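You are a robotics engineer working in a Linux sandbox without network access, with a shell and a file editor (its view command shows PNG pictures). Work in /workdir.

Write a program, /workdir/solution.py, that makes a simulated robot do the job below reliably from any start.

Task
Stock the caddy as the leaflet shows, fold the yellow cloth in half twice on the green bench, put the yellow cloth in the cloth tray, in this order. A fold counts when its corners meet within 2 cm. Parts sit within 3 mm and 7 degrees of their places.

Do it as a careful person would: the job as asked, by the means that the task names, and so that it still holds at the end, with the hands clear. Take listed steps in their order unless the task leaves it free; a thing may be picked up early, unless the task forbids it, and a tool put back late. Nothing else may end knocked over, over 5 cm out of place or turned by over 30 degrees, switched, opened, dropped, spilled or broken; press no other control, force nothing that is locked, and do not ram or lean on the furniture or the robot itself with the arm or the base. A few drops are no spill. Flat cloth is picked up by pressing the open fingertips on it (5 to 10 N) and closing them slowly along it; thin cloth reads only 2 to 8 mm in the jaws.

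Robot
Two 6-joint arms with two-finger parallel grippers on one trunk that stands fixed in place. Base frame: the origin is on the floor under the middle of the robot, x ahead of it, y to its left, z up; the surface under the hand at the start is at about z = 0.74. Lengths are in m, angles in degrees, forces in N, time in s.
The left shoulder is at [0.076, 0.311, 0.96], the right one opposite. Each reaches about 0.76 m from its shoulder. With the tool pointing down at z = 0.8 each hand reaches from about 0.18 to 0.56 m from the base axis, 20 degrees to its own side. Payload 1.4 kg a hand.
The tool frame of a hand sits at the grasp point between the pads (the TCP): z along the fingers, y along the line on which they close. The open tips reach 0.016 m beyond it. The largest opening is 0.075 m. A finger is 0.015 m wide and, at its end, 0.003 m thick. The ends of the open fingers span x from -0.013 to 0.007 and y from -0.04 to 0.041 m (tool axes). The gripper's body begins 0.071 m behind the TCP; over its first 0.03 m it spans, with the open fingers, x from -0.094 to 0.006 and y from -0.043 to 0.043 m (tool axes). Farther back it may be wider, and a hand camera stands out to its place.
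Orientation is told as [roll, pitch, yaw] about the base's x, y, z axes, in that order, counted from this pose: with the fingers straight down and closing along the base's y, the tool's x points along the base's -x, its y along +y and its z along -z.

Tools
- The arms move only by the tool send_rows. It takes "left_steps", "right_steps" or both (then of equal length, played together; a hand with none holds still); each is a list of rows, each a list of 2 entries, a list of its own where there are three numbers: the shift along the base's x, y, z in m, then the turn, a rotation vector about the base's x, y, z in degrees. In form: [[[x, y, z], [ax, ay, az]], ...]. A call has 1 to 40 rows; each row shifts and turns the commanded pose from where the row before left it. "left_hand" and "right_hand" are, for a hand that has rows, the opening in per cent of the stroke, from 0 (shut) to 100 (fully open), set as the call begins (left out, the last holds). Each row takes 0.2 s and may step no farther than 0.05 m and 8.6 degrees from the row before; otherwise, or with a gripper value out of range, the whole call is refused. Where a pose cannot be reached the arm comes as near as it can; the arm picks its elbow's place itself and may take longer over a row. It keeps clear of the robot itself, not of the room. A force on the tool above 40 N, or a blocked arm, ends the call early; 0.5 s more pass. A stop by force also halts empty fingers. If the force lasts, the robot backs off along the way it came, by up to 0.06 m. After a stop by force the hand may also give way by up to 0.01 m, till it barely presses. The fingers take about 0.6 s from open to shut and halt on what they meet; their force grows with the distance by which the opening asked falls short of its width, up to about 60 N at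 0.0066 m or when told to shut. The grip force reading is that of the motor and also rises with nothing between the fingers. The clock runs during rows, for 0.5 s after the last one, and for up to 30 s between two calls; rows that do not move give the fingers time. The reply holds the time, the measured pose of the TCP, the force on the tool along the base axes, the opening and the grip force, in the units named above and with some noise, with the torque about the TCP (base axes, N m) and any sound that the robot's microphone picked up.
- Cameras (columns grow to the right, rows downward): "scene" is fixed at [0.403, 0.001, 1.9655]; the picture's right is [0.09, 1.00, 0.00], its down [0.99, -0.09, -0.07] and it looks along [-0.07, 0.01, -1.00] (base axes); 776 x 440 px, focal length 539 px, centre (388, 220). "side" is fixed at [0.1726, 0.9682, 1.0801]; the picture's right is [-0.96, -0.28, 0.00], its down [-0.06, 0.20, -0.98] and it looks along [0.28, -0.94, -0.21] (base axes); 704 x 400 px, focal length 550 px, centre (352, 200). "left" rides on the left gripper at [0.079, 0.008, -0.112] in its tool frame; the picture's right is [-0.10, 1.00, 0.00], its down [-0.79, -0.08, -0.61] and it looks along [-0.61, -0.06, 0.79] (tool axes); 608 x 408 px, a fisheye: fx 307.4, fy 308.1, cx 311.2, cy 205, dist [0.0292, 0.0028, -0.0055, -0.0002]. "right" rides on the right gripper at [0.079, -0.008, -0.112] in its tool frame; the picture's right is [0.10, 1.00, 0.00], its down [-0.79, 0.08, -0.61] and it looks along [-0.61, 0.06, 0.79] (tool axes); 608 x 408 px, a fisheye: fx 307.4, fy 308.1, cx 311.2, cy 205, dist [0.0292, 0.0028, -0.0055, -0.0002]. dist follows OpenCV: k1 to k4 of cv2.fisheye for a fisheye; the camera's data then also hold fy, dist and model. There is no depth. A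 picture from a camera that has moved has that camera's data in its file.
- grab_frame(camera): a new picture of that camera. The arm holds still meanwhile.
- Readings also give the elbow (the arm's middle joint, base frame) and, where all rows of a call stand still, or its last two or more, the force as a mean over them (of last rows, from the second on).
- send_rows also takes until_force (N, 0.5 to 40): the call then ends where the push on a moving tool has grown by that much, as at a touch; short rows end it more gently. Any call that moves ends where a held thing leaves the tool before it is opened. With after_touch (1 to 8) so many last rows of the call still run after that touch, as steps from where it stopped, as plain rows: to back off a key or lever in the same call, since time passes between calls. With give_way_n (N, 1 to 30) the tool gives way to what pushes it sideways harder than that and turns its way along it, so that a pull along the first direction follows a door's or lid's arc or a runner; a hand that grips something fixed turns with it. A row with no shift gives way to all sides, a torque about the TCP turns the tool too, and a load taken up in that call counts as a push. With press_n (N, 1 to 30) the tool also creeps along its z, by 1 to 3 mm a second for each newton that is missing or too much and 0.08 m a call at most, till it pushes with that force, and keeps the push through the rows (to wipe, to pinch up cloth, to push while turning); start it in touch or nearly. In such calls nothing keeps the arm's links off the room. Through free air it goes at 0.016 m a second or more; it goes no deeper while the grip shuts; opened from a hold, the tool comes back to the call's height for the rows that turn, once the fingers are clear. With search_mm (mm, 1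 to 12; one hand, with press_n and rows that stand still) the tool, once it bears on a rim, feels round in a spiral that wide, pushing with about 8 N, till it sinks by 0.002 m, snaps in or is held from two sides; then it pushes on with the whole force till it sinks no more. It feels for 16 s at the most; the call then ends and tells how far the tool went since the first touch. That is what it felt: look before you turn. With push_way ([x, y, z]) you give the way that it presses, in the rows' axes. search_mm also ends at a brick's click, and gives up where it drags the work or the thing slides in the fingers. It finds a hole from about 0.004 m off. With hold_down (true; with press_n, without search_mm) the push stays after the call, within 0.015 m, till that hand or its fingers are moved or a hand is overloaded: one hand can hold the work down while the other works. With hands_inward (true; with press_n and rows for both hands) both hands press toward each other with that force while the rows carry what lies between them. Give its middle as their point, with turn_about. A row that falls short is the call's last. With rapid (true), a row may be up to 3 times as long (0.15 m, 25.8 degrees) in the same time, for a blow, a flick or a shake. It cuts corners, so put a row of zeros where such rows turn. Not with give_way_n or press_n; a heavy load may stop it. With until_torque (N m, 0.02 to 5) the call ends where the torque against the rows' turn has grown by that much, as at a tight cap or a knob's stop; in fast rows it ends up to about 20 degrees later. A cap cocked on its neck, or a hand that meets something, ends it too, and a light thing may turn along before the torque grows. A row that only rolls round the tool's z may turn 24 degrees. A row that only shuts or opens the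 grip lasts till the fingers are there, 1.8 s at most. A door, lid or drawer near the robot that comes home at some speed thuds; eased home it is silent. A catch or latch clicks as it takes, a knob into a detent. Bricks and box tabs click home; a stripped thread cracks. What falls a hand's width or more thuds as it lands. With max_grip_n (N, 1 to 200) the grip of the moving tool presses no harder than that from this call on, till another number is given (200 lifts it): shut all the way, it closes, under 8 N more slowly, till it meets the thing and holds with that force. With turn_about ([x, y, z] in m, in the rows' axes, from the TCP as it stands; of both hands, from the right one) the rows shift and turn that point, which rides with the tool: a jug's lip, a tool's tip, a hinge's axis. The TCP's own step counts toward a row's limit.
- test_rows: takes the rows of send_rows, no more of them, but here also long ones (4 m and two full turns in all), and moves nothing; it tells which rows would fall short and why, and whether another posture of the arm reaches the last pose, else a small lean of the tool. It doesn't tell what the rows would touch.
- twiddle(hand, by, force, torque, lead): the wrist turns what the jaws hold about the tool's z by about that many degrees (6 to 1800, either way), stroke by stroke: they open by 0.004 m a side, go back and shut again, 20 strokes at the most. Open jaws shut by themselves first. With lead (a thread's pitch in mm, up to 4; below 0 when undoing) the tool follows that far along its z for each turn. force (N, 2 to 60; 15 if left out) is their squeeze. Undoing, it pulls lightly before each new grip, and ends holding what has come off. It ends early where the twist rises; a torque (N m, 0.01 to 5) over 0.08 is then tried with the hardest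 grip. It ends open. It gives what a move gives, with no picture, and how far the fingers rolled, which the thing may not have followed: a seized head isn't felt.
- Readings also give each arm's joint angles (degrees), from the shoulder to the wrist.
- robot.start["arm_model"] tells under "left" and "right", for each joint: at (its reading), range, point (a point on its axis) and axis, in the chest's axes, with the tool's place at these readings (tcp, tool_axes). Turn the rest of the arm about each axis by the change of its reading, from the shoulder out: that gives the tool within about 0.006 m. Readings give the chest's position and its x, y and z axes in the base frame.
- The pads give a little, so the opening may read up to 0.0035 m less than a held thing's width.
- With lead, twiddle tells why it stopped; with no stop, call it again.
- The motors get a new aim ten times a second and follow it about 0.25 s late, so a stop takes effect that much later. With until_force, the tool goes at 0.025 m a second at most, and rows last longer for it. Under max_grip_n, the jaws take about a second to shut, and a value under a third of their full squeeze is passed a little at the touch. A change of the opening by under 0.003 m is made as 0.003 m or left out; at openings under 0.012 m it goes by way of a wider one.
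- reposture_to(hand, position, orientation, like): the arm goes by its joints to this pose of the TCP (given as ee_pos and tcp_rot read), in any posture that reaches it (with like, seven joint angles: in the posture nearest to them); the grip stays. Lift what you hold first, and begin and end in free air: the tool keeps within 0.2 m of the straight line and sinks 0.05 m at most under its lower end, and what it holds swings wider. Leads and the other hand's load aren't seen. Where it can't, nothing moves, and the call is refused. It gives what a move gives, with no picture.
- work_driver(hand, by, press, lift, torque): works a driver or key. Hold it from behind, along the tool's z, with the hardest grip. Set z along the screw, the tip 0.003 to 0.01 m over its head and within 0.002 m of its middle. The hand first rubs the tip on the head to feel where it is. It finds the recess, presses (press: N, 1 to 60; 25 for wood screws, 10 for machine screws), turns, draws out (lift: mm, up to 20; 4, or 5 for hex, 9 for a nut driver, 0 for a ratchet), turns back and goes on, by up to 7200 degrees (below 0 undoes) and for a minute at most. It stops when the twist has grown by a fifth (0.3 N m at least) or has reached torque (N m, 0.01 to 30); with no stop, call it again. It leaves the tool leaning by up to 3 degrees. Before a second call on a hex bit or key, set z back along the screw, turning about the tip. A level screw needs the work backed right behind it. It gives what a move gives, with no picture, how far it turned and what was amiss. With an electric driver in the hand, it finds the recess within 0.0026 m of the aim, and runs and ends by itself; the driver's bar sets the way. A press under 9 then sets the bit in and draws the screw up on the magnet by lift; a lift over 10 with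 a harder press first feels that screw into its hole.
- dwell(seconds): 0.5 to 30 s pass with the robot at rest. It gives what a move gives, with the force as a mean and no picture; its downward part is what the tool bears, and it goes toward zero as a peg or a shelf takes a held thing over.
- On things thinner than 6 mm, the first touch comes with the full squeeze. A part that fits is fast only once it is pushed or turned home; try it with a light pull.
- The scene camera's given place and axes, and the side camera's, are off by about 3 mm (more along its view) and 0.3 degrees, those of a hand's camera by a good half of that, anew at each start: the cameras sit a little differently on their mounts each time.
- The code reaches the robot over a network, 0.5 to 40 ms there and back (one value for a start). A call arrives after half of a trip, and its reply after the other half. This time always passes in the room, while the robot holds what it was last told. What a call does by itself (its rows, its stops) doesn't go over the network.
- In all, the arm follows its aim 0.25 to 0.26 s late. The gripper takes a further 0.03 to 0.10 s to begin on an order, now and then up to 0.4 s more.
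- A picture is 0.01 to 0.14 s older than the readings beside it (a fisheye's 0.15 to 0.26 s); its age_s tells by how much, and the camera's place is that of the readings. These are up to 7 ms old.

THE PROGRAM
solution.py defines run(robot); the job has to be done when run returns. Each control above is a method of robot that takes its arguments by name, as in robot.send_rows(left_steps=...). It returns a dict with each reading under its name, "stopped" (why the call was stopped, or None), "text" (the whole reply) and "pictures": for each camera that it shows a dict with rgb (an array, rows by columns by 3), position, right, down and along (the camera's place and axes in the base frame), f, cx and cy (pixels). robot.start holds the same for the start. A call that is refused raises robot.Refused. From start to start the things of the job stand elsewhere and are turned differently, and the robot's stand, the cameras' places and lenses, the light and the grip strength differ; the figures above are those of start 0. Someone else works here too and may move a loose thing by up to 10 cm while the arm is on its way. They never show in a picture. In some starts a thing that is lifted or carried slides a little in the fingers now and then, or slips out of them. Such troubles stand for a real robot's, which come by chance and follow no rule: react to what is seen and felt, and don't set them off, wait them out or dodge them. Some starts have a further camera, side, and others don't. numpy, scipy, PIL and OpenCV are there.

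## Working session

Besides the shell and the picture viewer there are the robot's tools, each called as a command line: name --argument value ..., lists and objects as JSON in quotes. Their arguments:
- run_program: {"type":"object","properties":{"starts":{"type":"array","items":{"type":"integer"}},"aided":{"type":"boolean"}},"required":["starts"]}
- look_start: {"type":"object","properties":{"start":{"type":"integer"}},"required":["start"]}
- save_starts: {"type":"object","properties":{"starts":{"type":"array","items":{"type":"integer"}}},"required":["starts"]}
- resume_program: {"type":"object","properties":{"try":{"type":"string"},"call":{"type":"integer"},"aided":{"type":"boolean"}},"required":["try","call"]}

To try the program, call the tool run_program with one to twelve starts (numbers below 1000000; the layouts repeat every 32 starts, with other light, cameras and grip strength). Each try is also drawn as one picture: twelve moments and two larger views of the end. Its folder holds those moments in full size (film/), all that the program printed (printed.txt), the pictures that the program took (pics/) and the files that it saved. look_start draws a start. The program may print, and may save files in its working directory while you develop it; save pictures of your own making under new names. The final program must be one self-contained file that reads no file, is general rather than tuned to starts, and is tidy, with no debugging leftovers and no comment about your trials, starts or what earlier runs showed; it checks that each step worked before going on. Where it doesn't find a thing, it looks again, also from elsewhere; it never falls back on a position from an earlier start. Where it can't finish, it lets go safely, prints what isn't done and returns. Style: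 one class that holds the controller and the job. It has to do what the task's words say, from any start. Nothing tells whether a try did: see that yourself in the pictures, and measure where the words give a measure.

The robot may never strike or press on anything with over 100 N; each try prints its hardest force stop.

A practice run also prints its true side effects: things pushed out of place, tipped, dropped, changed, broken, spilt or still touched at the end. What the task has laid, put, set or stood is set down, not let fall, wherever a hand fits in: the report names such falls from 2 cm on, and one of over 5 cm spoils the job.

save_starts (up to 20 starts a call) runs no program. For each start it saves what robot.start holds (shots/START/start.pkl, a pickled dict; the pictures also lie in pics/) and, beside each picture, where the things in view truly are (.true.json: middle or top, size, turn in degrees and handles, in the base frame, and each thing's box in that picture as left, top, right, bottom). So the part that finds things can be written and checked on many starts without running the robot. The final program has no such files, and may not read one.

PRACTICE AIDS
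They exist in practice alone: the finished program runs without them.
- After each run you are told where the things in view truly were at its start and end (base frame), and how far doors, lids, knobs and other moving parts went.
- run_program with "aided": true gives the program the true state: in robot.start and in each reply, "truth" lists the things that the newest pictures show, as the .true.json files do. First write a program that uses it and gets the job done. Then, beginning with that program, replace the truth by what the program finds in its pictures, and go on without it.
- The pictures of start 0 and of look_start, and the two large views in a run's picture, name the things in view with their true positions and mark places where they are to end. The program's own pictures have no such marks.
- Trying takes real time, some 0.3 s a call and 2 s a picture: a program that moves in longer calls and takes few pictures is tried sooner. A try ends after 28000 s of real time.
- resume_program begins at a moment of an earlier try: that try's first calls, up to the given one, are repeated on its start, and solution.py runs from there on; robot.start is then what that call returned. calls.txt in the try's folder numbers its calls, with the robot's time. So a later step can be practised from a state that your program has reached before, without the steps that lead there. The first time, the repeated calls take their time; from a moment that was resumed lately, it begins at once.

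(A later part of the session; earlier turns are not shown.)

```bash
cd /workdir; cat src/b_vision.py; cat dev/dbg.py dev/x4.py dev/x2.py dev/mk.py dev/var.py
```

```text
# ---------------------------------------------------------------- pictures

# A tone is (log red/green, log blue/green, log brightness), each less that of the bench. A colour is
# a streak in the first two, from its pale end to its deep one, with a width and a range of brightness.
COLOURS = {
    "bench": ((0, 0), (0, 0), 0.07, -0.8, 0.35), "grey": ((0.2, 0.11), (0.25, 0.21), 0.07, -1.5, 1.3),
    "white": ((0.2, 0.11), (0.23, 0.2), 0.1, 0.2, 1.5), "label": ((0.19, 0.07), (0.13, 0.31), 0.09, -0.8, 0.4),
    "black": ((0.07, 0.04), (0.25, 0.11), 0.17, -3, -0.65), "murky": ((0.02, -0.04), (0.42, -0.19), 0.12, -1.9, -0.6),
    "brown": ((0.35, -0.04), (0.74, -0.34), 0.13, -2, -0.45), "yellow": ((0.32, -0.42), (0.34, -0.9), 0.17, -1, 0.7),
    "orange": ((0.7, -0.28), (0.9, -1.0), 0.14, -0.9, 0.6), "red": ((0.72, -0.02), (1.27, -0.16), 0.15, -1.8, 0.1),
    "purple": ((0.16, 0.3), (0.54, 0.81), 0.11, -1.6, -0.3), "blue": ((-0.06, 0.45), (-0.38, 0.91), 0.17, -1.5, 0.4),
    "green": ((-0.22, -0.14), (-0.58, -0.39), 0.11, -1.2, 0.3),
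}


def likeness(tones, colour, shade=0.0):
    """How well tones match a colour, from 0 to 1. shade is how much darker it may be than in the open."""
    pale, deep, width, darkest, brightest = COLOURS[colour]
    red, blue, light = tones[..., 0] - pale[0], tones[..., 1] - pale[1], tones[..., 2]
    dr, db = deep[0] - pale[0], deep[1] - pale[1]
    depth = np.clip((red * dr + blue * db) / (dr ** 2 + db ** 2 + 1e-9), 0, 1)
    aside = np.maximum(np.hypot(red - depth * dr, blue - depth * db) - width, 0)
    return np.exp(-((aside / 0.04) ** 2 + ((light - np.clip(light, darkest - shade, brightest)) / 0.15) ** 2) / 2)


def camera_pose(picture):
    return pose(picture["position"], Rotation.from_matrix(
        np.array([picture["right"], picture["down"], picture["along"]]).T).as_matrix())


def view_of(picture, usual_tone):
    """A picture made ready for measuring. usual_tone stands in where little of the bench shows."""
    rgb = picture["rgb"].astype(np.float32)
    logs = np.log(cv2.GaussianBlur(rgb, (0, 0), 0.8) + 8)
    tones = np.dstack([logs[..., 0] - logs[..., 1], logs[..., 2] - logs[..., 1], logs.mean(2)])
    bench = (tones[..., 0] < -0.1) & (tones[..., 0] > -0.42) & (tones[..., 1] < 0.02) & (tones[..., 2] > 3.5)
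    tone = np.median(tones[bench], 0) if bench.sum() > 4000 else usual_tone
    tones -= tone
    weight, light = (cv2.blur(cv2.blur(layer.astype(np.float32), (61, 61)), (61, 61))
                     for layer in (bench, bench * tones[..., 2]))
    tones[..., 2] -= light / (weight + 0.01)
    return Bag(image=cv2.GaussianBlur(np.log(rgb + 20), (0, 0), 0.6), tones=tones, tone=tone,
               clear=np.ones(bench.shape, np.uint8), pose=camera_pose(picture), shade=0.0,
               focal=np.array([picture["f"], picture.get("fy", picture["f"])]),
               centre=np.array([picture["cx"], picture["cy"]]),
               fisheye=np.array(picture["dist"]) if picture.get("model") == "fisheye" else None)


def pixels(view, points):
    """Where points, given in the camera's axes, show in its picture."""
    if view.fisheye is None:
        return points[..., :2] / np.maximum(points[..., 2:], 1e-3) * view.focal + view.centre
    aside = np.maximum(np.hypot(points[..., 0], points[..., 1]), 1e-9)
    angle = np.minimum(np.arctan2(aside, points[..., 2]), 1.5)
    bent = angle * np.polyval([*view.fisheye[::-1], 1], angle ** 2)
    return points[..., :2] * (bent / aside)[..., None] * view.focal + view.centre


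def project(view, points):
    return pixels(view, apply(inv(view.pose), points))


def sample(image, spots):
    """The image's values at pixel positions of any shape; zero outside it."""
    flat = spots.reshape(-1, 2).astype(np.float32)
    padded = np.resize(flat, (len(flat) // 1024 + 1, 1024, 2)) if len(flat) else np.zeros((1, 1024, 2), np.float32)
    values = cv2.remap(image, padded, None, cv2.INTER_LINEAR).reshape(-1, *image.shape[2:])
    return values[:len(flat)].reshape(spots.shape[:-1] + image.shape[2:])


def mask_out(view, hulls):
    """Marks the picture's rim and what lies behind convex pieces, given by their corners, as not clear."""
    for corners in hulls:
        points = corners[:, None] + np.linspace(0, 1, 7)[:, None, None, None] * (corners - corners[:, None])
        points = apply(inv(view.pose), points.reshape(-1, 3))
        points = points[unit(points)[:, 2] > 0.3]
        if len(points):
            cv2.fillConvexPoly(view.clear, cv2.convexHull(pixels(view, points).astype(np.int32)), 0)
    if view.fisheye is not None:
        view.clear &= cv2.circle(np.zeros_like(view.clear), tuple(int(c) for c in view.centre), 340, 1, -1)
    view.clear = cv2.erode(view.clear, np.ones((9, 9), np.uint8), borderValue=0)


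def colour_support(view, kind, points, normals, shifts=0, seen=True):
    """How well the colours agree with a kind whose skin lies at points, which may hold many placings."""
    spots = project(view, points) + shifts
    weights = np.maximum((unit(view.pose[:3, 3] - points) * normals).sum(-1) - 0.15, 0) * seen
    total = weights.sum(-1) + 1e-6
    weights = weights * sample(view.clear, spots)
    tones = sample(view.tones, spots)
    matches, shares = [], []
    for colour, band in kind.bands:
        area = weights[..., band].sum(-1)
        matches.append((weights[..., band] * likeness(tones[..., band, :], colour, view.shade)).sum(-1) / (area + 1e-6))
        shares.append(np.minimum(area / total, 0.15) + 1e-6)
    logs = (np.log(np.array(matches) + 0.1) * shares).sum(0) / np.sum(shares, 0)
    return (np.exp(logs) - 0.1) * np.minimum(weights.sum(-1) / total / 0.3, 1)


def contrast(change):
    """The size of a change in the log image, counting colour more than brightness."""
    light = change.mean(-1, keepdims=True)
    return np.sqrt(light[..., 0] ** 2 + 3 * ((change - light) ** 2).sum(-1))


def firmness(slope):
    return slope ** 2 / (slope ** 2 + 0.04 ** 2)


def visible_edges(view, kind, frame, others):
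    """The visible edge points in the kind's frame, their pixels, their normals there, and the share in view."""
    eye = view.pose[:3, 3]
    step = 4 * norm(eye - apply(frame, kind.middle)) / view.focal[0]
    points, directions = edges(kind.shape, apply(inv(frame), eye), max(step, kind.reach / 25))
    own = ~hidden(apply(frame, points), eye, [(kind, frame)])
    points, directions = points[own], directions[own]
    spots = project(view, apply(frame, points))
    along = unit(project(view, apply(frame, points + 1e-4 * directions)) - spots)
    keep = sample(view.clear, spots) > 0
    keep[keep] = ~hidden(apply(frame, points[keep]), eye, others)
    return points[keep], spots[keep], along[keep, ::-1] * (-1, 1), keep.sum() / max(len(keep), 1)


def nearest_edges(offsets, slopes, expected, spread):
    """On each profile across an edge, the firm step nearest to where it is expected, and its weight."""
    peaks = (slopes[:, 1:-1] >= slopes[:, :-2]) & (slopes[:, 1:-1] > slopes[:, 2:])
    merit = peaks * firmness(slopes[:, 1:-1]) * np.exp(-0.5 * ((offsets[1:-1] - expected[:, None]) / spread) ** 2)
    row, best = np.arange(len(slopes)), merit.argmax(1)
    before, top, after = (slopes[row, best + k] for k in range(3))
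    fine = np.clip(0.25 * (before - after) / np.minimum(before - 2 * top + after, -1e-9), -0.25, 0.25)
    return offsets[best + 1] + fine, merit[row, best]


def best_shift(view, kind, frame, spots, normals, radius):
    """The shift in the picture, within a radius, at which a kind's edges and colours agree best."""
    span = np.arange(-radius, radius + 0.1, max(1.0, radius / 24))
    shifts = lattice(span, span)
    shifts = shifts[norm(shifts, axis=1) <= radius, None]
    few = slice(None, None, len(spots) // 150 + 1)
    at, across = spots[few] + shifts, normals[few]
    support = firmness(contrast(sample(view.image, at + across) - sample(view.image, at - across)) / 2)
    merit = (support * sample(view.clear, at)).mean(1) * (1 - 0.2 * (norm(shifts[:, 0], axis=1) / radius) ** 2)
    likely = np.argsort(-merit)[:150]
    colours = colour_support(view, kind, apply(frame, kind.points), kind.normals @ frame[:3, :3].T, shifts[likely])
    return shifts[likely[np.argmax(merit[likely] * (0.3 + colours))], 0]


def register(view, kind, frame, covariance, others):
    """Fits a kind's edges to the picture, starting from a pose with the covariance of its twist.

    Gives None if too little of it would show; else the twist found, its covariance, the share
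    of the thing that is in view, and how well its edges and colours agree with the picture.
    """
    twist, information, offsets = np.zeros(6), inv(covariance), np.arange(-7, 7.1, 0.5)
    for stage, spread in enumerate((None, 2.5, 1.6, 1.0)):
        placed = frame @ nudge(twist)
        points, spots, normals, share = visible_edges(view, kind, placed, others)
        if len(points) < 10 or share < 0.15:
            return None
        moved = [project(view, apply(frame @ nudge(twist + step), points)) for step in 1e-5 * np.eye(6)]
        jacobian = np.stack([((there - spots) * normals).sum(1) / 1e-5 for there in moved], 1)
        if stage == 0:
            radius = 3.5 * np.sqrt(np.percentile(((jacobian @ covariance) * jacobian).sum(1), 80))
            if radius > 3:
                shift = best_shift(view, kind, placed, spots, normals, min(radius, 60))
                weighted = jacobian.T / len(points)
                twist = np.linalg.solve(information + weighted @ jacobian, weighted @ (normals @ shift))
            continue
        line = spots[:, None] + np.arange(-7.5, 7.6, 0.5)[:, None] * normals[:, None]
        beside = normals[:, None, ::-1] * (-1, 1)
        profile = sum(sample(view.image, line + k * beside) for k in (-1.5, 0, 1.5)) / 3
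        slopes, start = contrast(profile[:, 2:] - profile[:, :-2]), twist
        for _ in range(3):
            found, weights = nearest_edges(offsets, slopes, jacobian @ (twist - start), spread)
            weighted = jacobian.T * weights
            posterior = inv(information + weighted @ jacobian)
            twist = posterior @ weighted @ (found + jacobian @ start)
    placed = frame @ nudge(twist)
    points = apply(placed, kind.points)
    colours = colour_support(view, kind, points, kind.normals @ placed[:3, :3].T,
                             seen=~hidden(points, view.pose[:3, 3], others))
    return Bag(twist=twist, covariance=posterior, pose=placed, share=share, edges=weights.mean(),
               quality=weights.mean() * np.sqrt(max(colours, 0)), surprise=np.sqrt(twist @ information @ twist))


def convincing(fit, least=0.33):
    return fit is not None and fit.edges > 0.42 and fit.quality > least


def resting(kind, lying):
    """A kind's poses on the bench about the vertical through its middle: upright, or on its side."""
    if not lying:
        yaws = [0] if kind.round else np.arange(0, 90 if kind is TRAY else 180, 7.5) * DEG
        return [pose(TABLE * UP, rot_z(yaw)) for yaw in yaws]
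    return [pose((TABLE + kind.half[0]) * UP, rot_z(yaw) @ rot_y(np.pi / 2)) @ pose(-kind.middle[2] * UP)
            for yaw in np.arange(0, 360, 12) * DEG]


def resting_doubt(frame, shift, yaw, tipping=0.2 * DEG):
    """The covariance of the twist of a thing that rests on the bench, but only roughly at this pose."""
    axes = np.kron(np.eye(2), frame[:3, :3])
    return axes.T @ np.diag(np.square([shift, shift, 0.08 * tipping, tipping, tipping, yaw])) @ axes


def on_bench(view, points):
    """The share of the clear ones among points, along their last axis but one, that show bench or cloth."""
    spots = project(view, points)
    clear, tones = sample(view.clear, spots), sample(view.tones, spots)
    return (clear * np.maximum(likeness(tones, "bench"), likeness(tones, "yellow"))).sum(-1) / (clear.sum(-1) + 1)


def detect(view, kind, places, others, lying=False):
    """The best convincing fit of a kind that rests on the bench near any of the places, or None."""
    large = kind in (CADDY, TRAY)
    offsets = np.c_[places, np.zeros(len(places))]
    radius = kind.reach if lying else norm(kind.half) if not kind.round else kind.half[0]
    ring = np.array([heading_vector(angle) for angle in np.arange(0, 360, 18) * DEG])
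    surround = np.minimum(on_bench(view, offsets[:, None] + (radius + 10 * MM) * ring + TABLE * UP) / 0.55, 1)
    core = offsets[:, None] + 0.6 * kind.half.min() * ring[::4] + TABLE * UP
    core = core + UP * (kind.half[0] if lying else kind.middle[2] * np.linspace(0.5, 1.8, 5)[:, None])
    promising = (surround > 0.5) & (on_bench(view, core) < (0.3 if large else 0.7))
    offsets, surround = offsets[promising], surround[promising]
    few = np.random.default_rng(0).permutation(len(kind.points))[:50 if large else 140]
    sketch = Bag(bands=[(colour, band[few]) for colour, band in kind.bands])
    frames, merits, fits = resting(kind, lying), [], []
    for frame in frames:
        merits.append(surround * colour_support(view, sketch, apply(frame, kind.points[few]) + offsets[:, None],
                                                kind.normals[few] @ frame[:3, :3].T))
        if not lying and not kind.round:
            margin = apply(frame, loop(kind.shape[0], 16 * MM, 0, kind.reach / 3)[0])
            merits[-1] *= 0.5 + 0.5 * on_bench(view, margin + offsets[:, None])
    merits = np.array(merits)
    for _ in range(6):
        if merits.size == 0 or merits.max() < 0.2:
            break
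        which, where = np.unravel_index(merits.argmax(), merits.shape)
        merits[:, norm(offsets - offsets[where], axis=1) < 0.3 * kind.reach] = 0
        for spin in (0, 180) if kind is CADDY else (0,) if kind.round else (0, -15, 15, -30, 30):
            frame = pose(offsets[where], rot_z(spin * DEG)) @ frames[which]
            yaw = 0.01 * DEG if kind.round and not lying else 6 * DEG
            fit = register(view, kind, frame, resting_doubt(frame, 4 * MM, yaw), others)
            if convincing(fit, 0.47) and fit.share > 0.4 and not overlaps(kind, fit.pose, others):
                fits.append(fit)
    return max(fits, key=lambda fit: fit.quality, default=None)


def overlaps(kind, frame, others):
    middle = apply(frame, kind.middle)
    return any((abs(apply(inv(there), middle)[:2]) < other.half + 0.4 * kind.half.min()).all()
               and abs(apply(inv(there), middle)[2]) < other.height + 0.04 for other, there in others)


def table_map(view, layer, height=TABLE, cell=CELL):
    """A layer of the picture laid out on a level plane, and the place of each of its cells."""
    xs, ys = np.arange(0.1, 1.1, cell), np.arange(-0.85, 0.85, cell)
    places = lattice(xs, ys, [height]).reshape(len(xs), len(ys), 3)
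    return sample(layer.astype(np.float32), project(view, places)), places


def room_map(view, *colours):
    """A function that tells how far places lie within the part of the bench that shows these colours; outside, below 0."""
    layer, places = table_map(view, np.max([likeness(view.tones, colour) for colour in colours], 0) * view.clear)
    inside = cv2.medianBlur((layer > 0.15).astype(np.uint8), 5)
    depth = CELL * (cv2.distanceTransform(inside, cv2.DIST_L2, 5) - cv2.distanceTransform(1 - inside, cv2.DIST_L2, 5))
    return lambda points: sample(depth, (points[..., 1::-1] - places[0, 0, 1::-1]) / CELL)


def largest_patch(mask):
    count, labels, stats, _ = cv2.connectedComponentsWithStats(mask.astype(np.uint8))
    return labels == 1 + stats[1:, cv2.CC_STAT_AREA].argmax() if count > 1 else np.zeros(mask.shape, bool)


def find_leaflet(view, others):
    """The four corners of the leaflet that leans back behind the work, foot first, or None."""
    paper, places = table_map(view, likeness(view.tones, "white") * view.clear)
    bench = largest_patch(table_map(view, likeness(view.tones, "bench"))[0] > 0.5).astype(np.uint8)
    cv2.fillConvexPoly(bench, cv2.convexHull(cv2.findNonZero(bench)), 1)
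    paper = (paper > 0.3) & (places[..., 0] > 0.56) & (bench > 0)
    for kind, frame in others:
        paper &= (abs(apply(inv(frame), places)[..., :2]) > kind.half + 0.012).any(-1)
    paper = largest_patch(cv2.morphologyEx(paper.astype(np.uint8), cv2.MORPH_CLOSE, np.ones((5, 5), np.uint8)))
    if paper.sum() < 300:
        return None
    hull = cv2.approxPolyDP(cv2.convexHull(places[paper][:, :2].astype(np.float32)), 0.008, True)[:, 0]
    sides = [(a, b) for a, b in zip(hull, np.roll(hull, -1, 0)) if a[1] - b[1] > max(1.7 * abs(a[0] - b[0]), 0.12)]
    if not sides:
        return None
    foot = np.c_[np.array(min(sides, key=lambda side: side[0][0] + side[1][0])), [TABLE] * 2]
    return np.r_[foot, foot + 0.125 * np.cross(UP, unit(foot[1] - foot[0])) + 0.265 * UP]


def cloth_patch(view):
    """The yellow cloth on the bench: its area, the points of its outline with their normals, and which are in clear view."""
    cell = CELL / 2
    yellow, places = table_map(view, likeness(view.tones, "yellow", view.shade), TABLE + MM, cell)
    clear = table_map(view, view.clear, TABLE + MM, cell)[0] > 0.99
    patch = cv2.morphologyEx(((yellow > 0.5) & clear).astype(np.uint8), cv2.MORPH_CLOSE, np.ones((3, 3), np.uint8))
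    contours = cv2.findContours(patch, cv2.RETR_EXTERNAL, cv2.CHAIN_APPROX_NONE)[0]
    areas = np.array([cv2.contourArea(contour) * cell ** 2 for contour in contours])
    if areas.max(initial=0) < 0.001:
        return None
    kept = np.flatnonzero(areas > (0.5 if view.fisheye is None else 0.05) * areas.max())
    columns, rows = np.concatenate([contours[k][:, 0] for k in kept]).T
    free = cv2.erode(clear.astype(np.uint8), np.ones((5, 5), np.uint8))[rows, columns] > 0
    slopes = np.gradient(cv2.GaussianBlur(patch.astype(np.float32), (0, 0), 2))
    normals = -unit(np.c_[slopes[0][rows, columns], slopes[1][rows, columns], np.zeros(len(rows))])
    return Bag(area=areas[kept].sum(), rim=places[rows, columns] + cell / 2 * normals, normals=normals, free=free)


def corners_of(patch):
    """The corners of the box round a patch of cloth, anticlockwise from the near right one."""
    box = np.c_[cv2.boxPoints(cv2.minAreaRect(patch.rim[:, :2].astype(np.float32))), [TABLE] * 4]
    return box[np.argsort([wrap(bearing(corner - box.mean(0))) for corner in box])]


import pickle,time,traceback
np.set_printoptions(precision=1,suppress=True,linewidth=220)
TN={'caddy':'caddy','tray':'cloth tray','tissue pack':'blue tissue pack','dropper bottle':'dropper bottle','air blower':'red air blower','finger cot jar':'finger cot jar','swab tube':'swab tube','inspection torch':'purple inspection torch'}
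LOG=[]
_print=print
def note(*a): LOG.append(' '.join(map(str,a)))
def print(*a,**k): note('PRINT',*a);_print(*[str(x)[:150] for x in a])
class Tap:
    def __init__(s,robot): s.r=robot;s.start=robot.start;s.Refused=robot.Refused;s.log=[('start',{},robot.start)];s.truth={};s.time=0;s.n=0
    def __getattr__(s,k):
        def f(**kw):
            r=getattr(s.r,k)(**kw);s.log.append((k,kw,r));s.time=r.get('time',s.time);s.n+=1
            for t in r.get('truth') or []:
                if t['name']!='cloth tray' or 'top' in t: s.truth[t['name']]=t
            if k!='test_rows':
                ex=[l for l in r['text'].split('\n') if k!='grab_frame' and (not l.startswith(('left_','right_','chest','time','left joints','right joints')))]
                if ex or r['stopped']: note('    TEXT',k,r['stopped'],ex)
            return r
        return f
class Dbg(Job):
    def say(s,*a): note('[%d %.0f]'%(s.robot.n,s.robot.time),*a)
    def measure(s,camera,name,extra=None):
        f=Job.measure(s,camera,name,extra)
        if f is not None: s.notes.append('%s%s %.2f/%.2f/%.1f'%(name[:3],'' if name in s.view.seen else '!',f.edges,f.quality,f.surprise))
        return f
    notes=[]
    def look(s,camera):
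        s.notes=[];t=time.time();r=Job.look(s,camera);s.say('look',camera,'%.1fs'%(time.time()-t),'; '.join(s.notes))
        s.robot.log.append(('state',dict(camera=camera,eye=s.eye(camera),frames={n:s.frame(n) for n in [*HANDS,*s.things]},seen=r,leaflet=s.leaflet,gap={h:s.arms[h].gap for h in HANDS},parents={n:t.parent for n,t in s.things.items()}),None));return r
    def find(s,name,*a,**k):
        s.notes=[];r=Job.find(s,name,*a,**k);s.say('find',name,a,k,r,s.frame(name)[:3,3]*1000 if r else '',s.notes);return r
    def follow(s,paths,**kw):
        Job.follow(s,paths,**kw)
        if VERBOSE: s.say('  move',*['%s %s err %s'%(h,s.frame(h)[:3,3]*1000,(s.frame(h)[:3,3]-forward(h,p[-1])[:3,3])*1000) for h,p in paths.items()])
    def terr(s,n):
        t=s.robot.truth.get(TN[n])
        if t is None: return None
        return (apply(s.frame(n),KINDS[n].height/2*UP)-t.get('centre',t.get('top')))*1000
VERBOSE=False
def run(robot):
    tap=Tap(robot);j=Dbg(tap)
    try: experiment(j)
    except Exception as e: note(traceback.format_exc());_print('EXC',repr(e)[:200])
    finally: pickle.dump(tap.log,open('log.pkl','wb'));open('log.txt','w').write('\n'.join(LOG)+'\n')
def cl(j,tag,*cams):
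    if cams:
        for c in (cams if tag in('pinched','lifted','tent') else cams[:1]): j.robot.grab_frame(camera=c)
    t=j.robot.truth.get('yellow cloth');c=np.array(t['own_corners'])*1000
    ex=[]
    if tag in('touch','pinched','raised'):
        for h in HANDS if j.folds<2 else cams:
            tip=apply(j.frame(h),TIP)*1000;y=j.frame(h)[:3,1]
            ex+=[h[0],tip.round().astype(int).tolist(),'roll %.1f'%(y[2]/DEG),'d',((c-tip)@y).round().astype(int).tolist()]
    j.say('CLOTH',tag,c.round().astype(int).tolist(),*ex,'top',t.get('top_z'))
    r=lambda v:v.round().astype(int).tolist()
    ctr=np.array(t['centre'])*1000
    if tag=='survey' and j.folds==1:
        R=rot_z(bearing(ctr-c.mean(0)));note('F1',r((c[0]-c[3])@R),r((c[1]-c[2])@R))
    if tag in('FOLD2','TRAY','LAUNCH'): RES.append('%s %d'%(tag,max(norm(a-b) for a in c for b in c)))
    if j.folds==2 or tag=='FOLD2':
        R=rot_z(bearing(ctr-c.mean(0))+np.pi/4)
        note('  S',tag,[r((x-c.mean(0))@R) for x in c],round(max(norm(a-b) for a in c for b in c)),'top',t.get('top_z'))
    return c
Dbg.cl=cl
VAR={};RES=[]
def experiment(j):
    try: exp2(j)
    finally: print(*RES)
def exp2(j):
    for h in HANDS: j.take_aim(h)
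    j.look_from_above()
    c=cl(j,'start');V=VAR[min(VAR,key=lambda k:norm(j.scene_pose[:3,3]-k))];P.update(V);note('VAR',V)
    for side in (.3,-.4): j.peer('left',j.frame('caddy')[:3,3],side)
    j.survey_cloth()
    for side in (.25,-.25): j.peer('right',j.corners().mean(0),side);j.sight_cloth()
    j.fold();j.fold();j.stow_cloth();j.survey_cloth();c=cl(j,'TRAY');RES.append(str(apply(inv(j.frame('tray')),np.array(j.robot.truth['yellow cloth']['centre']))*1000))

def wrapm(name):
    f=getattr(Job,name)
    def g(s,*a,**k):
        t=time.time()
        try: r=f(s,*a,**k)
        except RuntimeError as e: s.say('<<',name,a[:1],'FAILED',e);raise
        if name=='route': s.say('== route',a[0],'tilt %.0f'%(np.arccos(-r.grasp[2,2])/DEG),None if r.seat is None else r.seat[:3,3]*1000,'%.1fs'%(time.time()-t))
        else: s.say('<<',name,a[:1],r,'gap %.1f'%(1000*s.arms['left'].gap))
        return r
    setattr(Dbg,name,g)
for n in ('route','pick','insert','set_down','regain','search_for','let_go'): wrapm(n)
_ch=Dbg.check_hold
def ch(s,n):
    r=_ch(s,n);e=apply(inv(s.socket(n)),s.frame(n)[:3,3])*1000
    if norm(e)<60: s.say('     at',n,e,'tip %.1f'%(np.arccos(min(1,s.frame(n)[2,2]))/DEG),'F',s.arms['left'].force)
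    return r
Dbg.check_hold=ch
def experiment(j):
    for h in HANDS: j.take_aim(h)
    j.stock_caddy()
    j.look_from_above()
    print('STOCKED',sum(n in j.view.seen and j.stocked(n) for n in ITEMS))
A=dict(tent=(.016,.027),inset=((.014,.014),(.018,.008)));B=dict(tent=(.016,.027),inset=((.014,.014),(.018,.024)))
V={3:A,35:B,67:A,99:B,131:A,163:B,19:A,51:B,10:B,42:A,61:A,39:B}
print(V)
import sys,geo,numpy as np
V=eval(sys.argv[1]);out={}
for i,v in V.items(): out[tuple(float(x) for x in geo.load(i)['pictures']['scene']['position'])]=v
open('v_.py','w').write('VAR='+repr(out)+'\n')
```

```bash
cd /workdir/dev; cat sm.sh tab2.py; ls ../runs | tail -14; for s in 67 99; do echo == $s; grep -E "CENTRE|PINCH|RELIEF|CLOTH (touch|pinched|raised|lifted|tent)" ../runs/037_start$s/log.txt | tail -n +9 | head -24 | cut -c1-260; done
```

```text
#!/bin/bash
r=$1; pat=$2; shift; shift
for s in "$@"; do echo == $s; grep -E "$pat" /workdir/runs/0${r}_start$s/log.txt | sed 's/CLOTH //; s/, /,/g; s/  */ /g; s/^\[\([0-9]*\) [0-9]*\]/\1/' | cut -c1-${W:-230}; done
import re,sys,glob
for run in sys.argv[1:]:
  for d in sorted(glob.glob('/workdir/runs/%03d_start*'%int(run)),key=lambda d:(int(d.split('start')[1])%32,d)):
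    L=open(d+'/log.txt').read().split('\n')
    k=[i for i,l in enumerate(L) if 'PLAN ' in l]
    if len(k)<2: continue
    L=L[k[1]:];g=lambda p:[l for l in L if p in l]
    if not g('S FOLD2'): continue
    c=[re.findall(r'\[\s*(-?[\d.]+)\s+(-?[\d.]+)\s*\]',l.split(']',1)[1]) for l in g('CENTRE')]
    c=['%4.0f %3.0f'%tuple(map(float,x[0])) if x else '   -    ' for x in c]
    p=re.findall(r'soft ([\d.]+) firm ([\d.]+)',g('PINCH left')[0]);r=re.findall(r"'(-?[\d.]+)'",(g('RELIEF') or [''])[0])
    print(run,'%3s'%d.split('start')[1],'L',c[0],c[2],'g',p[0][1],'z',*r[0::2],'| R',c[1],c[3],'g',p[1][1],'z',*r[1::2],'|',g('S FOLD2')[0].replace('S FOLD2','').replace(' ','').replace(']]',']] ').split('top')[0],'LEFT' if any('left the tool' in l for l in L[:L.index(g('S FOLD2')[0])]) else '')
036_start7
036_start99
037_start10
037_start131
037_start163
037_start19
037_start3
037_start35
037_start39
037_start42
037_start51
037_start61
037_start67
037_start99
== 67
[37 63] CLOTH pinched [[338, 177, 741], [341, -120, 741], [605, -114, 741], [603, 181, 741]] l [471, 165, 746] roll -0.7 d [-133, -125, 138, 132] r [468, -114, 747] roll -0.5 d [137, 127, -137, -127] top 0.756
[42 69] CLOTH lifted [[566, 183, 756], [566, -115, 752], [581, -113, 760], [577, 185, 764]] top 0.904
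[71 132] CENTRE left [-149.7  154.8] off 2.6 roll -0.35
[72 132] CENTRE right [-145.6  170.1] off 12.2 roll -0.07
[72 132] CLOTH touch [[326, 124, 741], [621, 109, 741], [619, 109, 743], [324, 121, 742]] l [469, 95, 743] roll -0.4 d [-144, 151, 149, -146] r [463, -24, 742] roll -0.1 d [145, -150, -148, 147] top 0.75
[75 137] CLOTH tent [[336, 121, 741], [612, 110, 741], [610, 110, 743], [334, 118, 742]] top 0.756
[76 138] RELIEF ['3.1', '2.1'] ['7.4', '7.8'] 26.4 [ 0.1 -0.1 -1.7] 26.4 [-2.3 -0.4 -1.2]
[78 142] PINCH left soft 26.6 firm 1.9 [ 1.1 -0.4 -0.2] right soft 26.9 firm 3.6 [ 1.4  0.4 -0.5]
[79 142] CENTRE left [-128.4  143.4] off 7.5 roll -0.99
[80 142] CENTRE right [-129.9  132.6] off 1.4 roll -0.16
[80 142] CLOTH pinched [[327, 113, 741], [611, 109, 741], [599, 115, 743], [332, 115, 743]] l [468, 93, 750] roll -1.0 d [-142, 142, 130, -137] r [465, -25, 750] roll -0.2 d [145, -138, -126, 140] top 0.763
[83 145] CENTRE left [-145.4  146. ] off 0.3 roll -0.34
[84 145] CENTRE right [-134.3  138.9] off 2.3 roll -0.31
[85 145] CLOTH raised [[331, 115, 741], [612, 101, 741], [600, 108, 743], [341, 120, 742]] l [471, 96, 771] roll -0.3 d [-141, 140, 128, -131] r [463, -25, 771] roll -0.3 d [139, -142, -130, 130] top 0.782
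[87 146] CENTRE left [-129.2  129.4] off 0.1 roll -0.19
[88 146] CENTRE right [-119.1  124.1] off 2.5 roll -0.46
[89 146] CLOTH raised [[345, 114, 741], [598, 102, 741], [586, 109, 743], [355, 119, 742]] l [471, 96, 796] roll -0.2 d [-127, 127, 114, -117] r [463, -26, 796] roll -0.5 d [125, -128, -116, 115] top 0.807
[93 151] CLOTH lifted [[512, -23, 741], [579, 6, 741], [594, 71, 765], [577, 68, 758]] top 0.905
[117 204] CLOTH touch [[620, 20, 741], [688, 60, 741], [591, 108, 743], [586, 110, 741]] r [557, -82, 748] roll 7.9 d [113, 168, 190, 191] top 0.78
[123 210] PINCH 2.9
[124 210] CLOTH pinched [[621, 23, 741], [690, 62, 741], [594, 107, 743], [589, 114, 741]] r [563, -56, 746] roll 8.9 d [89, 143, 163, 168] top 0.784
== 99
[37 65] CLOTH pinched [[340, 180, 741], [341, -118, 741], [605, -114, 741], [605, 180, 741]] l [471, 163, 747] roll -0.4 d [-131, -128, 136, 134] r [466, -118, 744] roll 0.2 d [131, 125, -139, -134] top 0.759
[42 71] CLOTH lifted [[576, 181, 755], [589, -117, 756], [596, -116, 762], [591, 182, 763]] top 0.904
[71 134] CENTRE left [-150.7  147.2] off -1.8 roll 0.12
[72 134] CENTRE right [-156.2  156.1] off -0.1 roll 0.36
[72 134] CLOTH touch [[306, 105, 741], [600, 83, 741], [600, 83, 743], [305, 103, 742]] l [450, 71, 745] roll 0.1 d [-146, 149, 149, -147] r [438, -35, 740] roll 0.4 d [142, -153, -153, 143] top 0.747
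[75 138] CLOTH tent [[316, 99, 741], [592, 84, 741], [592, 85, 743], [314, 97, 742]] top 0.757
[76 140] RELIEF ['5.0', '0.4'] ['8.3', '6.8'] 26.7 [-2.7  0.5 -0.5] 26.1 [-0.7 -0.1 -1.1]
[78 144] PINCH left soft 27.0 firm 3.0 [ 0.7 -0.2 -0.3] right soft 26.4 firm 2.7 [ 0.4 -1.2 -0.1]
[79 144] CENTRE left [-129.1  132.5] off 1.7 roll -0.46
[80 144] CENTRE right [-143.   132.9] off -5.0 roll 0.42
[80 144] CLOTH pinched [[315, 97, 741], [583, 88, 741], [582, 89, 743], [313, 95, 742]] l [449, 68, 750] roll -0.5 d [-135, 133, 132, -137] r [441, -34, 747] roll 0.4 d [135, -133, -132, 137] top 0.761
[83 146] CENTRE left [-136.9  135.9] off -0.5 roll -0.57
[84 146] CENTRE right [-140.6  138.6] off -1.0 roll -0.31
[85 146] CLOTH raised [[318, 97, 741], [578, 89, 741], [577, 89, 743], [316, 95, 742]] l [446, 71, 766] roll -0.6 d [-130, 130, 129, -132] r [440, -34, 768] roll -0.3 d [131, -129, -128, 132] top 0.779
[87 148] CENTRE left [-120.   118.8] off -0.6 roll -0.41
[88 148] CENTRE right [-122.7  122.8] off 0.0 roll -0.50
[89 148] CLOTH raised [[337, 100, 741], [565, 89, 741], [564, 89, 743], [336, 98, 742]] l [450, 70, 794] roll -0.4 d [-114, 114, 113, -115] r [442, -35, 795] roll -0.5 d [114, -114, -113, 115] top 0.806
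[93 153] CLOTH lifted [[580, 44, 752], [581, 37, 752], [585, 42, 761], [576, 43, 754]] top 0.905
[117 207] CLOTH touch [[614, 108, 743], [620, 104, 746], [612, 107, 746], [610, 105, 741]] r [555, -91, 745] roll 7.3 d [205, 204, 204, 201] top 0.757
[123 214] PINCH 3.3
[124 214] CLOTH pinched [[616, 107, 743], [623, 102, 746], [614, 100, 746], [612, 104, 741]] r [563, -64, 746] roll 9.3 d [177, 174, 170, 172] top 0.761
```

```bash
cd /workdir/dev; for r in 30 31 32 33 34 35 36 37; do for d in ../runs/0${r}_start*; do s=${d##*start}; echo -n "$r:$s "; grep -E "^VAR" $d/log.txt | cut -c5-150 | tr -d ' \n'; echo -n " | "; grep "PINCH left" $d/log.txt | sed -n 2p | sed -E 's/.*left soft ([0-9.]+) firm ([0-9.]+).*right soft ([0-9.]+) firm ([0-9.]+).*/\2 \4/' | tr -d '\n'; echo -n " | "; grep "S FOLD2" $d/log.txt | sed 's/ *S FOLD2//; s/ //g; s/top.*//; s/]]/]] /' | tr -d '\n'; echo; done; done | tail -72
```

```text
32:10 {'steps':((0.036,0.026,0.017,0.01),(0.034,0.022,0.012),()),'show':True,'deep':0.025} |  | 
32:106 {'pull':(6,6),'f':(12,12,10),'deep':0.025} | 2.3 2.3 | PRINT[[-6,-23,-1],[118,57,0],[-61,-19,1],[-51,-15,-1]] 194
32:131 {'pull':(6,6),'f':(12,12,10),'w':(0.046,0.046,0.034),'deep':0.01} | 2.3 1.8 | PRINT[[85,-59,0],[55,77,0],[-59,10,0],[-81,-27,0]] 171
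32:138 {'steps':((0.014,),(0.017,),()),'relief':(0.25,0.25,None),'shut':(0.001,0.0015,0),'w':(0.046,0.046,0.034),'deep':0.01} | 3.4 3.0 | PRINT[[1,6,-2],[3,8,2],[2,0,3],[-5,-13,-2]] 23
32:163 {'steps':((0.014,),(0.017,),()),'relief':(0.25,0.25,None),'shut':(0.001,0.0015,0)} | 2.9 3.2 | PRINT[[23,-7,0],[35,34,0],[-36,-14,1],[-23,-13,0]] 86
32:170 {'steps':((0.014,),(0.017,),()),'relief':(0.25,0.25,None),'shut':(0.001,0.0015,0),'deep':0.025} |  | 
32:3 {'steps':((0.036,0.026,0.017,0.01),(0.034,0.022,0.012),()),'show':True} |  | 
32:35 {'steps':((0.036,0.026,0.017,0.01),(0.034,0.022,0.012),()),'show':True,'w':(0.046,0.046,0.034),'deep':0.01} |  | 
32:42 {'g':(5,5,25),'w':(0.046,0.046,0.034),'deep':0.01} | 2.9 4.4 | PRINT[[0,3,0],[-1,3,0],[0,1,2],[0,-6,-2]] 9
32:67 {'g':(5,5,25)} | 6.0 5.3 | PRINT[[-1,0,-1],[3,3,1],[-1,0,2],[0,-4,-3]] 8
32:74 {'g':(5,5,25),'deep':0.025} | 6.7 2.2 | PRINT[[46,-35,0],[79,44,1],[-73,-6,0],[-52,-2,0]] 160
32:99 {'pull':(6,6),'f':(12,12,10)} | 3.9 1.8 | PRINT[[1,5,-1],[-1,7,1],[3,5,3],[-4,-16,-2]] 24
33:10 {} | 8.4 6.3 | PRINT[[-4,5,-2],[7,6,2],[7,1,3],[-10,-13,-2]] 26
33:106 {'diag':True,'deep':0.028} | 4.2 3.0 | PRINT[[7,4,0],[-3,3,2],[-12,-2,2],[8,-5,-2]] 20
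33:29 {'deep':0.012} | 3.6 6.8 | PRINT[[62,3,0],[50,46,0],[-58,-26,2],[-54,-23,0]] 130
33:3 {} | 5.5 3.8 | PRINT[[-2,3,-2],[4,6,2],[3,2,2],[-4,-11,-3]] 20
33:35 {'deep':0.012} | 2.0 7.0 | PRINT[[-6,-12,-2],[-6,14,2],[21,21,2],[-8,-23,-2]] 53
33:39 {'diag':True,'deep':0.028} | 5.7 7.0 | PRINT[[24,4,0],[-23,3,-1],[-27,-1,1],[25,-6,-1]] 52
33:42 {'deep':0.012} | 3.1 4.6 | PRINT[[3,2,-1],[-2,4,1],[-8,-2,2],[6,-4,-3]] 15
33:61 {'deep':0.03,'scoop':(62,55)} | 5.4 3.6 | PRINT[[1,4,-2],[0,5,1],[0,4,2],[-1,-13,-2]] 19
33:67 {'deep':0.03,'scoop':(62,55)} | 3.1 3.1 | PRINT[[19,3,0],[-21,3,0],[-21,-2,1],[23,-3,-1]] 45
33:7 {} | 3.5 3.0 | PRINT[[4,4,-1],[0,4,1],[-4,-1,2],[0,-7,-3]] 12
33:74 {'deep':0.03,'scoop':(62,55)} | 4.8 7.4 | PRINT[[-1,-5,0],[4,12,0],[4,11,2],[-6,-19,0]] 33
33:99 {'diag':True,'deep':0.028} | 6.3 3.0 | PRINT[[1,4,-1],[0,4,1],[0,2,3],[0,-11,-2]] 16
34:10 {} | 3.8 3.2 | PRINT[[79,-19,-2],[1,47,4],[-40,13,-2],[-41,-41,-1]] 123
34:19 {} | 3.6 2.9 | PRINT[[1,4,-1],[-3,9,1],[6,7,2],[-3,-19,-1]] 28
34:24 {'scoop':(30,),'deep':0.002,'sweep':(0.05,0.05,0.05)} |  | 
34:29 {} | 4.8 7.4 | PRINT[[32,-38,-5],[72,48,12],[-51,-3,-3],[-53,-7,-5]] 137
34:3 {} | 6.3 2.7 | PRINT[[4,7,-1],[2,6,3],[-11,-9,1],[5,-4,-3]] 21
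34:35 {'deep':0.01,'sweep':(0.09,0.09,0.06)} | 3.8 7.0 | PRINT[[-1,4,-2],[8,7,1],[2,3,3],[-9,-14,-2]] 28
34:39 {'deep':0.01,'sweep':(0.09,0.09,0.06)} | 7.0 3.1 | PRINT[[16,3,0],[-15,3,-1],[-17,-1,1],[16,-4,-1]] 34
34:42 {'spot':-0.1,'spread':(0.03,0.03),'deep':0.01} | 3.9 6.8 | PRINT[[12,10,0],[-1,9,0],[-12,2,2],[1,-21,0]] 32
34:5 {'deep':0.01,'sweep':(0.09,0.09,0.06)} | 4.8 3.1 | PRINT[[3,-2,-1],[-13,3,-1],[-5,0,3],[16,-1,-1]] 29
34:51 {'spot':-0.1,'spread':(0.03,0.03),'deep':0.01} | 6.7 3.4 | PRINT[[0,5,-2],[6,6,2],[-6,-6,2],[0,-5,-2]] 17
34:67 {'scoop':(30,),'deep':0.002,'sweep':(0.05,0.05,0.05)} | 6.0 4.3 | PRINT[[-13,-10,0],[20,19,2],[10,12,0],[-17,-21,-2]] 55
34:7 {'scoop':(30,),'deep':0.002,'sweep':(0.05,0.05,0.05)} | 5.3 3.2 | PRINT[[67,-33,0],[63,81,2],[-82,-29,0],[-48,-19,0]] 181
35:10 {} | 3.5 2.8 | [[1,3,-1],[-2,2,1],[1,2,2],[1,-6,-3]] 9
35:19 {'tent':(0,0),'vee':0.018,'deep':0.032} | 2.9 2.4 | [[17,14,0],[7,17,2],[-31,-30,0],[8,-1,0]] 64
35:29 {'tent':(0,0),'vee':0.018,'deep':0.032} | 3.6 4.8 | [[1,5,-2],[1,7,2],[0,-1,3],[-2,-11,-2]] 18
35:3 {} | 3.4 2.7 | [[-3,0,-1],[5,4,1],[1,2,2],[-3,-6,-3]] 13
35:35 {'lift':(0.008,0.01),'even':0.024,'deep':0.02} | 3.2 2.3 | [[4,3,0],[-4,1,0],[-5,1,2],[5,-5,-2]] 13
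35:39 {} | 3.1 3.4 | [[-4,1,-1],[3,2,1],[4,3,2],[-2,-5,-3]] 11
35:42 {'lift':(0.008,0.01),'even':0.024,'deep':0.02} | 2.9 3.8 | [[1,4,-1],[1,5,1],[-2,-2,2],[-1,-7,-3]] 13
35:51 {'w':(0.04,0.04),'tent':(0.012,0.016),'lift':(0.004,0.006),'even':0.02} | 2.5 2.5 | [[-4,-11,1],[9,14,-1],[-1,8,1],[-4,-12,-1]] 29
35:61 {'w':(0.04,0.04),'tent':(0.012,0.016),'lift':(0.004,0.006),'even':0.02} | 2.5 1.8 | [[-10,-4,-1],[18,15,2],[1,-1,2],[-9,-10,-3]] 38
35:67 {'tent':(0,0),'vee':0.018,'deep':0.032} | 2.4 1.9 | [[-2,4,-1],[7,6,2],[-1,-5,2],[-3,-4,-3]] 16
35:7 {'lift':(0.008,0.01),'even':0.024,'deep':0.02} |  | 
35:99 {'w':(0.04,0.04),'tent':(0.012,0.016),'lift':(0.004,0.006),'even':0.02} | 2.7 4.8 | [[1,4,-1],[1,3,1],[-1,0,3],[-2,-7,-3]] 12
36:10 {} | 3.8 2.4 | [[-1,2,-1],[5,5,1],[1,2,2],[-5,-10,-3]] 18
36:19 {'high':0.036} | 2.6 3.7 | [[-2,1,-1],[2,6,1],[1,-1,3],[-1,-7,-3]] 14
36:29 {'edge':'corner','arm':0.105,'diag':45,'launch':0.295,'deep':0.034} | 3.2 2.8 | [[0,2,-1],[1,3,1],[-1,-1,2],[0,-5,-3]] 9
36:3 {} | 1.9 2.1 | [[15,-11,0],[51,38,0],[-32,-14,2],[-34,-13,0]] 99
36:35 {'high':0.036} | 2.0 2.6 | [[26,6,4],[33,42,-2],[-36,-24,-2],[-24,-23,-2]] 96
36:39 {} | 3.4 5.2 | [[7,1,0],[-7,3,1],[-8,0,2],[8,-4,-2]] 17
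36:42 {'high':0.036} | 3.4 3.0 | [[1,4,-2],[3,7,1],[2,2,3],[-6,-13,-2]] 22
36:51 {'edge':'corner','arm':0.105,'diag':45,'launch':0.295,'deep':0.034} | 2.1 2.7 | [[1,4,-1],[4,7,1],[-4,-5,2],[-1,-5,-3]] 14
36:61 {'edge':0} | 2.5 2.5 | [[-1,2,-1],[4,6,1],[-4,-5,2],[0,-4,-3]] 14
36:67 {'high':0.07,'roll3':(45,30,15)} | 2.6 2.6 | [[-13,-1,-1],[17,10,1],[6,-2,2],[-10,-7,-3]] 33
36:7 {'high':0.07,'roll3':(45,30,15)} | 3.0 3.0 | [[-3,-1,-1],[5,7,1],[0,1,2],[-2,-7,-3]] 17
36:99 {'edge':0} | 4.2 2.7 | [[-1,1,-1],[3,4,2],[-2,-2,3],[-1,-4,-3]] 9
37:10 {'tent':(0.016,0.027),'inset':((0.014,0.014),(0.018,0.024))} | 2.8 5.9 | [[3,3,-1],[-2,2,1],[-1,1,2],[0,-5,-3]] 9
37:131 {'tent':(0.016,0.027),'inset':((0.014,0.014),(0.018,0.008))} | 2.1 3.5 | [[33,39,-2],[40,41,3],[-33,-34,0],[-39,-45,-2]] 116
37:163 {'tent':(0.016,0.027),'inset':((0.014,0.014),(0.018,0.024))} | 3.2 2.9 | [[-1,1,-1],[1,1,1],[-1,2,2],[1,-4,-3]] 7
37:19 {'tent':(0.016,0.027),'inset':((0.014,0.014),(0.018,0.008))} | 3.2 3.6 | [[-1,1,-1],[1,4,1],[0,-1,2],[0,-5,-3]] 9
37:3 {'tent':(0.016,0.027),'inset':((0.014,0.014),(0.018,0.008))} | 4.0 2.1 | [[-2,3,-1],[4,5,2],[-1,-3,2],[-2,-5,-3]] 13
37:35 {'tent':(0.016,0.027),'inset':((0.014,0.014),(0.018,0.024))} | 2.9 2.6 | [[-2,1,-1],[8,7,1],[-4,-4,2],[-2,-4,-3]] 16
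37:39 {'tent':(0.016,0.027),'inset':((0.014,0.014),(0.018,0.024))} | 2.3 2.9 | [[0,1,-1],[-2,2,1],[1,4,2],[0,-7,-3]] 12
37:42 {'tent':(0.016,0.027),'inset':((0.014,0.014),(0.018,0.008))} | 2.0 2.7 | [[51,-18,0],[25,41,0],[-37,-8,2],[-40,-15,0]] 91
37:51 {'tent':(0.016,0.027),'inset':((0.014,0.014),(0.018,0.024))} | 2.3 2.9 | [[4,4,0],[0,6,2],[-13,-7,2],[8,-3,-2]] 22
37:61 {'tent':(0.016,0.027),'inset':((0.014,0.014),(0.018,0.008))} | 2.5 2.2 | [[0,3,-1],[4,6,1],[1,0,2],[-4,-10,-3]] 18
37:67 {'tent':(0.016,0.027),'inset':((0.014,0.014),(0.018,0.008))} | 1.9 3.6 | [[49,-25,0],[42,52,0],[-43,-12,2],[-48,-16,0]] 112
37:99 {'tent':(0.016,0.027),'inset':((0.014,0.014),(0.018,0.024))} | 3.0 2.7 | [[-1,0,-1],[5,4,2],[-2,-1,2],[-2,-4,-3]] 11grep: ../runs/031_start*/log.txt: No such file or directory
grep: ../runs/031_start*/log.txt: No such file or directory
grep: ../runs/031_start*/log.txt: No such file or directory
```

```bash
cd /workdir/dev; for s in 3 35 67 99 131 163 19 51 10 42 61 39; do echo -n "$s "; grep -E "CENTRE" ../runs/037_start$s/log.txt | tail -n 4 | sed -E 's/.*CENTRE (.)[a-z]* \[ *([-0-9.]+) +([-0-9.]+) *\].*/\1 \2 \3/' | awk '{printf "%s %.0f (%.0f) ", $1, $3-$2, ($3+$2)/2}';  grep "CLOTH raised" ../runs/037_start$s/log.txt | tail -1 | grep -oE "d \[[^]]*\]" | head -1 | tr -d '\n'; grep "S FOLD2" ../runs/037_start$s/log.txt | sed 's/ *S FOLD2//; s/ //g; s/top.*//; s/]]/]] /'; done; cat pv.py; grep -n "grab_frame" ../runs/037_start131/calls.txt | sed -n 24,40p
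```

```text
3 l 274 (-3) r 282 (-5) l 243 (-1) r 249 (-4) d [[362, 119, 741][[-2,3,-1],[4,5,2],[-1,-3,2],[-2,-5,-3]] 13
35 l 270 (0) r 274 (0) l 239 (2) r 246 (1) d [[354, 140, 741][[-2,1,-1],[8,7,1],[-4,-4,2],[-2,-4,-3]] 16
67 l 291 (0) r 273 (2) l 259 (0) r 243 (2) d [[345, 114, 741][[49,-25,0],[42,52,0],[-43,-12,2],[-48,-16,0]] 112
99 l 273 (-0) r 279 (-1) l 239 (-1) r 246 (0) d [[337, 100, 741][[-1,0,-1],[5,4,2],[-2,-1,2],[-2,-4,-3]] 11
131 l 270 (-0) r 276 (-0) l 241 (-1) r 244 (-0) d [[346, 139, 741][[33,39,-2],[40,41,3],[-33,-34,0],[-39,-45,-2]] 116
163 l 272 (-2) r 279 (-5) l 242 (-2) r 249 (-2) d [[355, 101, 741][[-1,1,-1],[1,1,1],[-1,2,2],[1,-4,-3]] 7
19 l 271 (1) r 278 (6) l 236 (-0) r 245 (4) d [[400, 109, 741][[-1,1,-1],[1,4,1],[0,-1,2],[0,-5,-3]] 9
51 l 272 (2) r 262 (-4) l 242 (0) r 235 (-4) d [[387, 85, 741][[4,4,0],[0,6,2],[-13,-7,2],[8,-3,-2]] 22
10 l 272 (-2) r 274 (0) l 242 (-3) r 242 (-1) d [[364, -14, 741][[3,3,-1],[-2,2,1],[-1,1,2],[0,-5,-3]] 9
42 l 296 (7) r 281 (0) l 258 (3) r 253 (-1) d [[363, 1, 741][[51,-18,0],[25,41,0],[-37,-8,2],[-40,-15,0]] 91
61 l 274 (2) r 261 (5) l 243 (1) r 232 (2) d [[313, 37, 741][[0,3,-1],[4,6,1],[1,0,2],[-4,-10,-3]] 18
39 l 266 (1) r 269 (1) l 238 (1) r 236 (2) d [[317, 95, 741][[0,1,-1],[-2,2,1],[1,4,2],[0,-7,-3]] 12
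from ov import *
o=eval('dict(%s)'%(sys.argv[2] if len(sys.argv)>2 else ''));ims=[];W=o.get('w',324)
for run,ms in eval(sys.argv[1]):
    n=0;tr=None
    for k,kw,r in load(run):
        if k not in('state','start'): n+=1
        if k=='grab_frame' and (ms(n,kw['camera']) if callable(ms) else n in ms):
            p=r['pictures'][kw['camera']];im=p['rgb']
            if kw['camera'] in('scene','side'):
                c=[t for t in r.get('truth') or [] if t['name']=='yellow cloth'];c=np.array(c[0]['centre']) if c else np.array([.42,-.08,.74])
                u=geo.proj(p,c);s=o.get('s',.3)*p['f']/norm(c-p['position']);M=np.array([[W/2/s,0,W/2-u[0]*W/2/s],[0,W/2/s,W*.336-u[1]*W/2/s]])
                im=cv2.warpAffine(im,M,(W,int(W*.671)),flags=cv2.INTER_CUBIC)
            else:
                if 'crop' in o: x=o['crop'];im=im[x[1]:x[3],x[0]:x[2]]
                im=cv2.resize(im,(W,int(W*.671)),interpolation=cv2.INTER_AREA)
            im=np.ascontiguousarray((255*(im/255.)**.8).astype(np.uint8));cv2.putText(im,'%s %d %s'%(run,n,kw['camera'][:2]),(3,14),0,.45,(255,255,255),1);ims.append(im)
geo.save(geo.grid(ims[:o.get('n',24)],1300//W),'a');print(len(ims))
62:62 122.4 s grab_frame
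64:64 124.1 s grab_frame
65:65 124.2 s grab_frame
67:67 125.5 s grab_frame
68:68 125.6 s grab_frame
71:71 131.0 s grab_frame
72:72 131.0 s grab_frame
74:74 135.6 s grab_frame
75:75 135.6 s grab_frame
79:79 141.3 s grab_frame
80:80 141.4 s grab_frame
83:83 143.9 s grab_frame
84:84 144.0 s grab_frame
85:85 144.0 s grab_frame
87:87 145.4 s grab_frame
88:88 145.5 s grab_frame
89:89 145.5 s grab_frame
```

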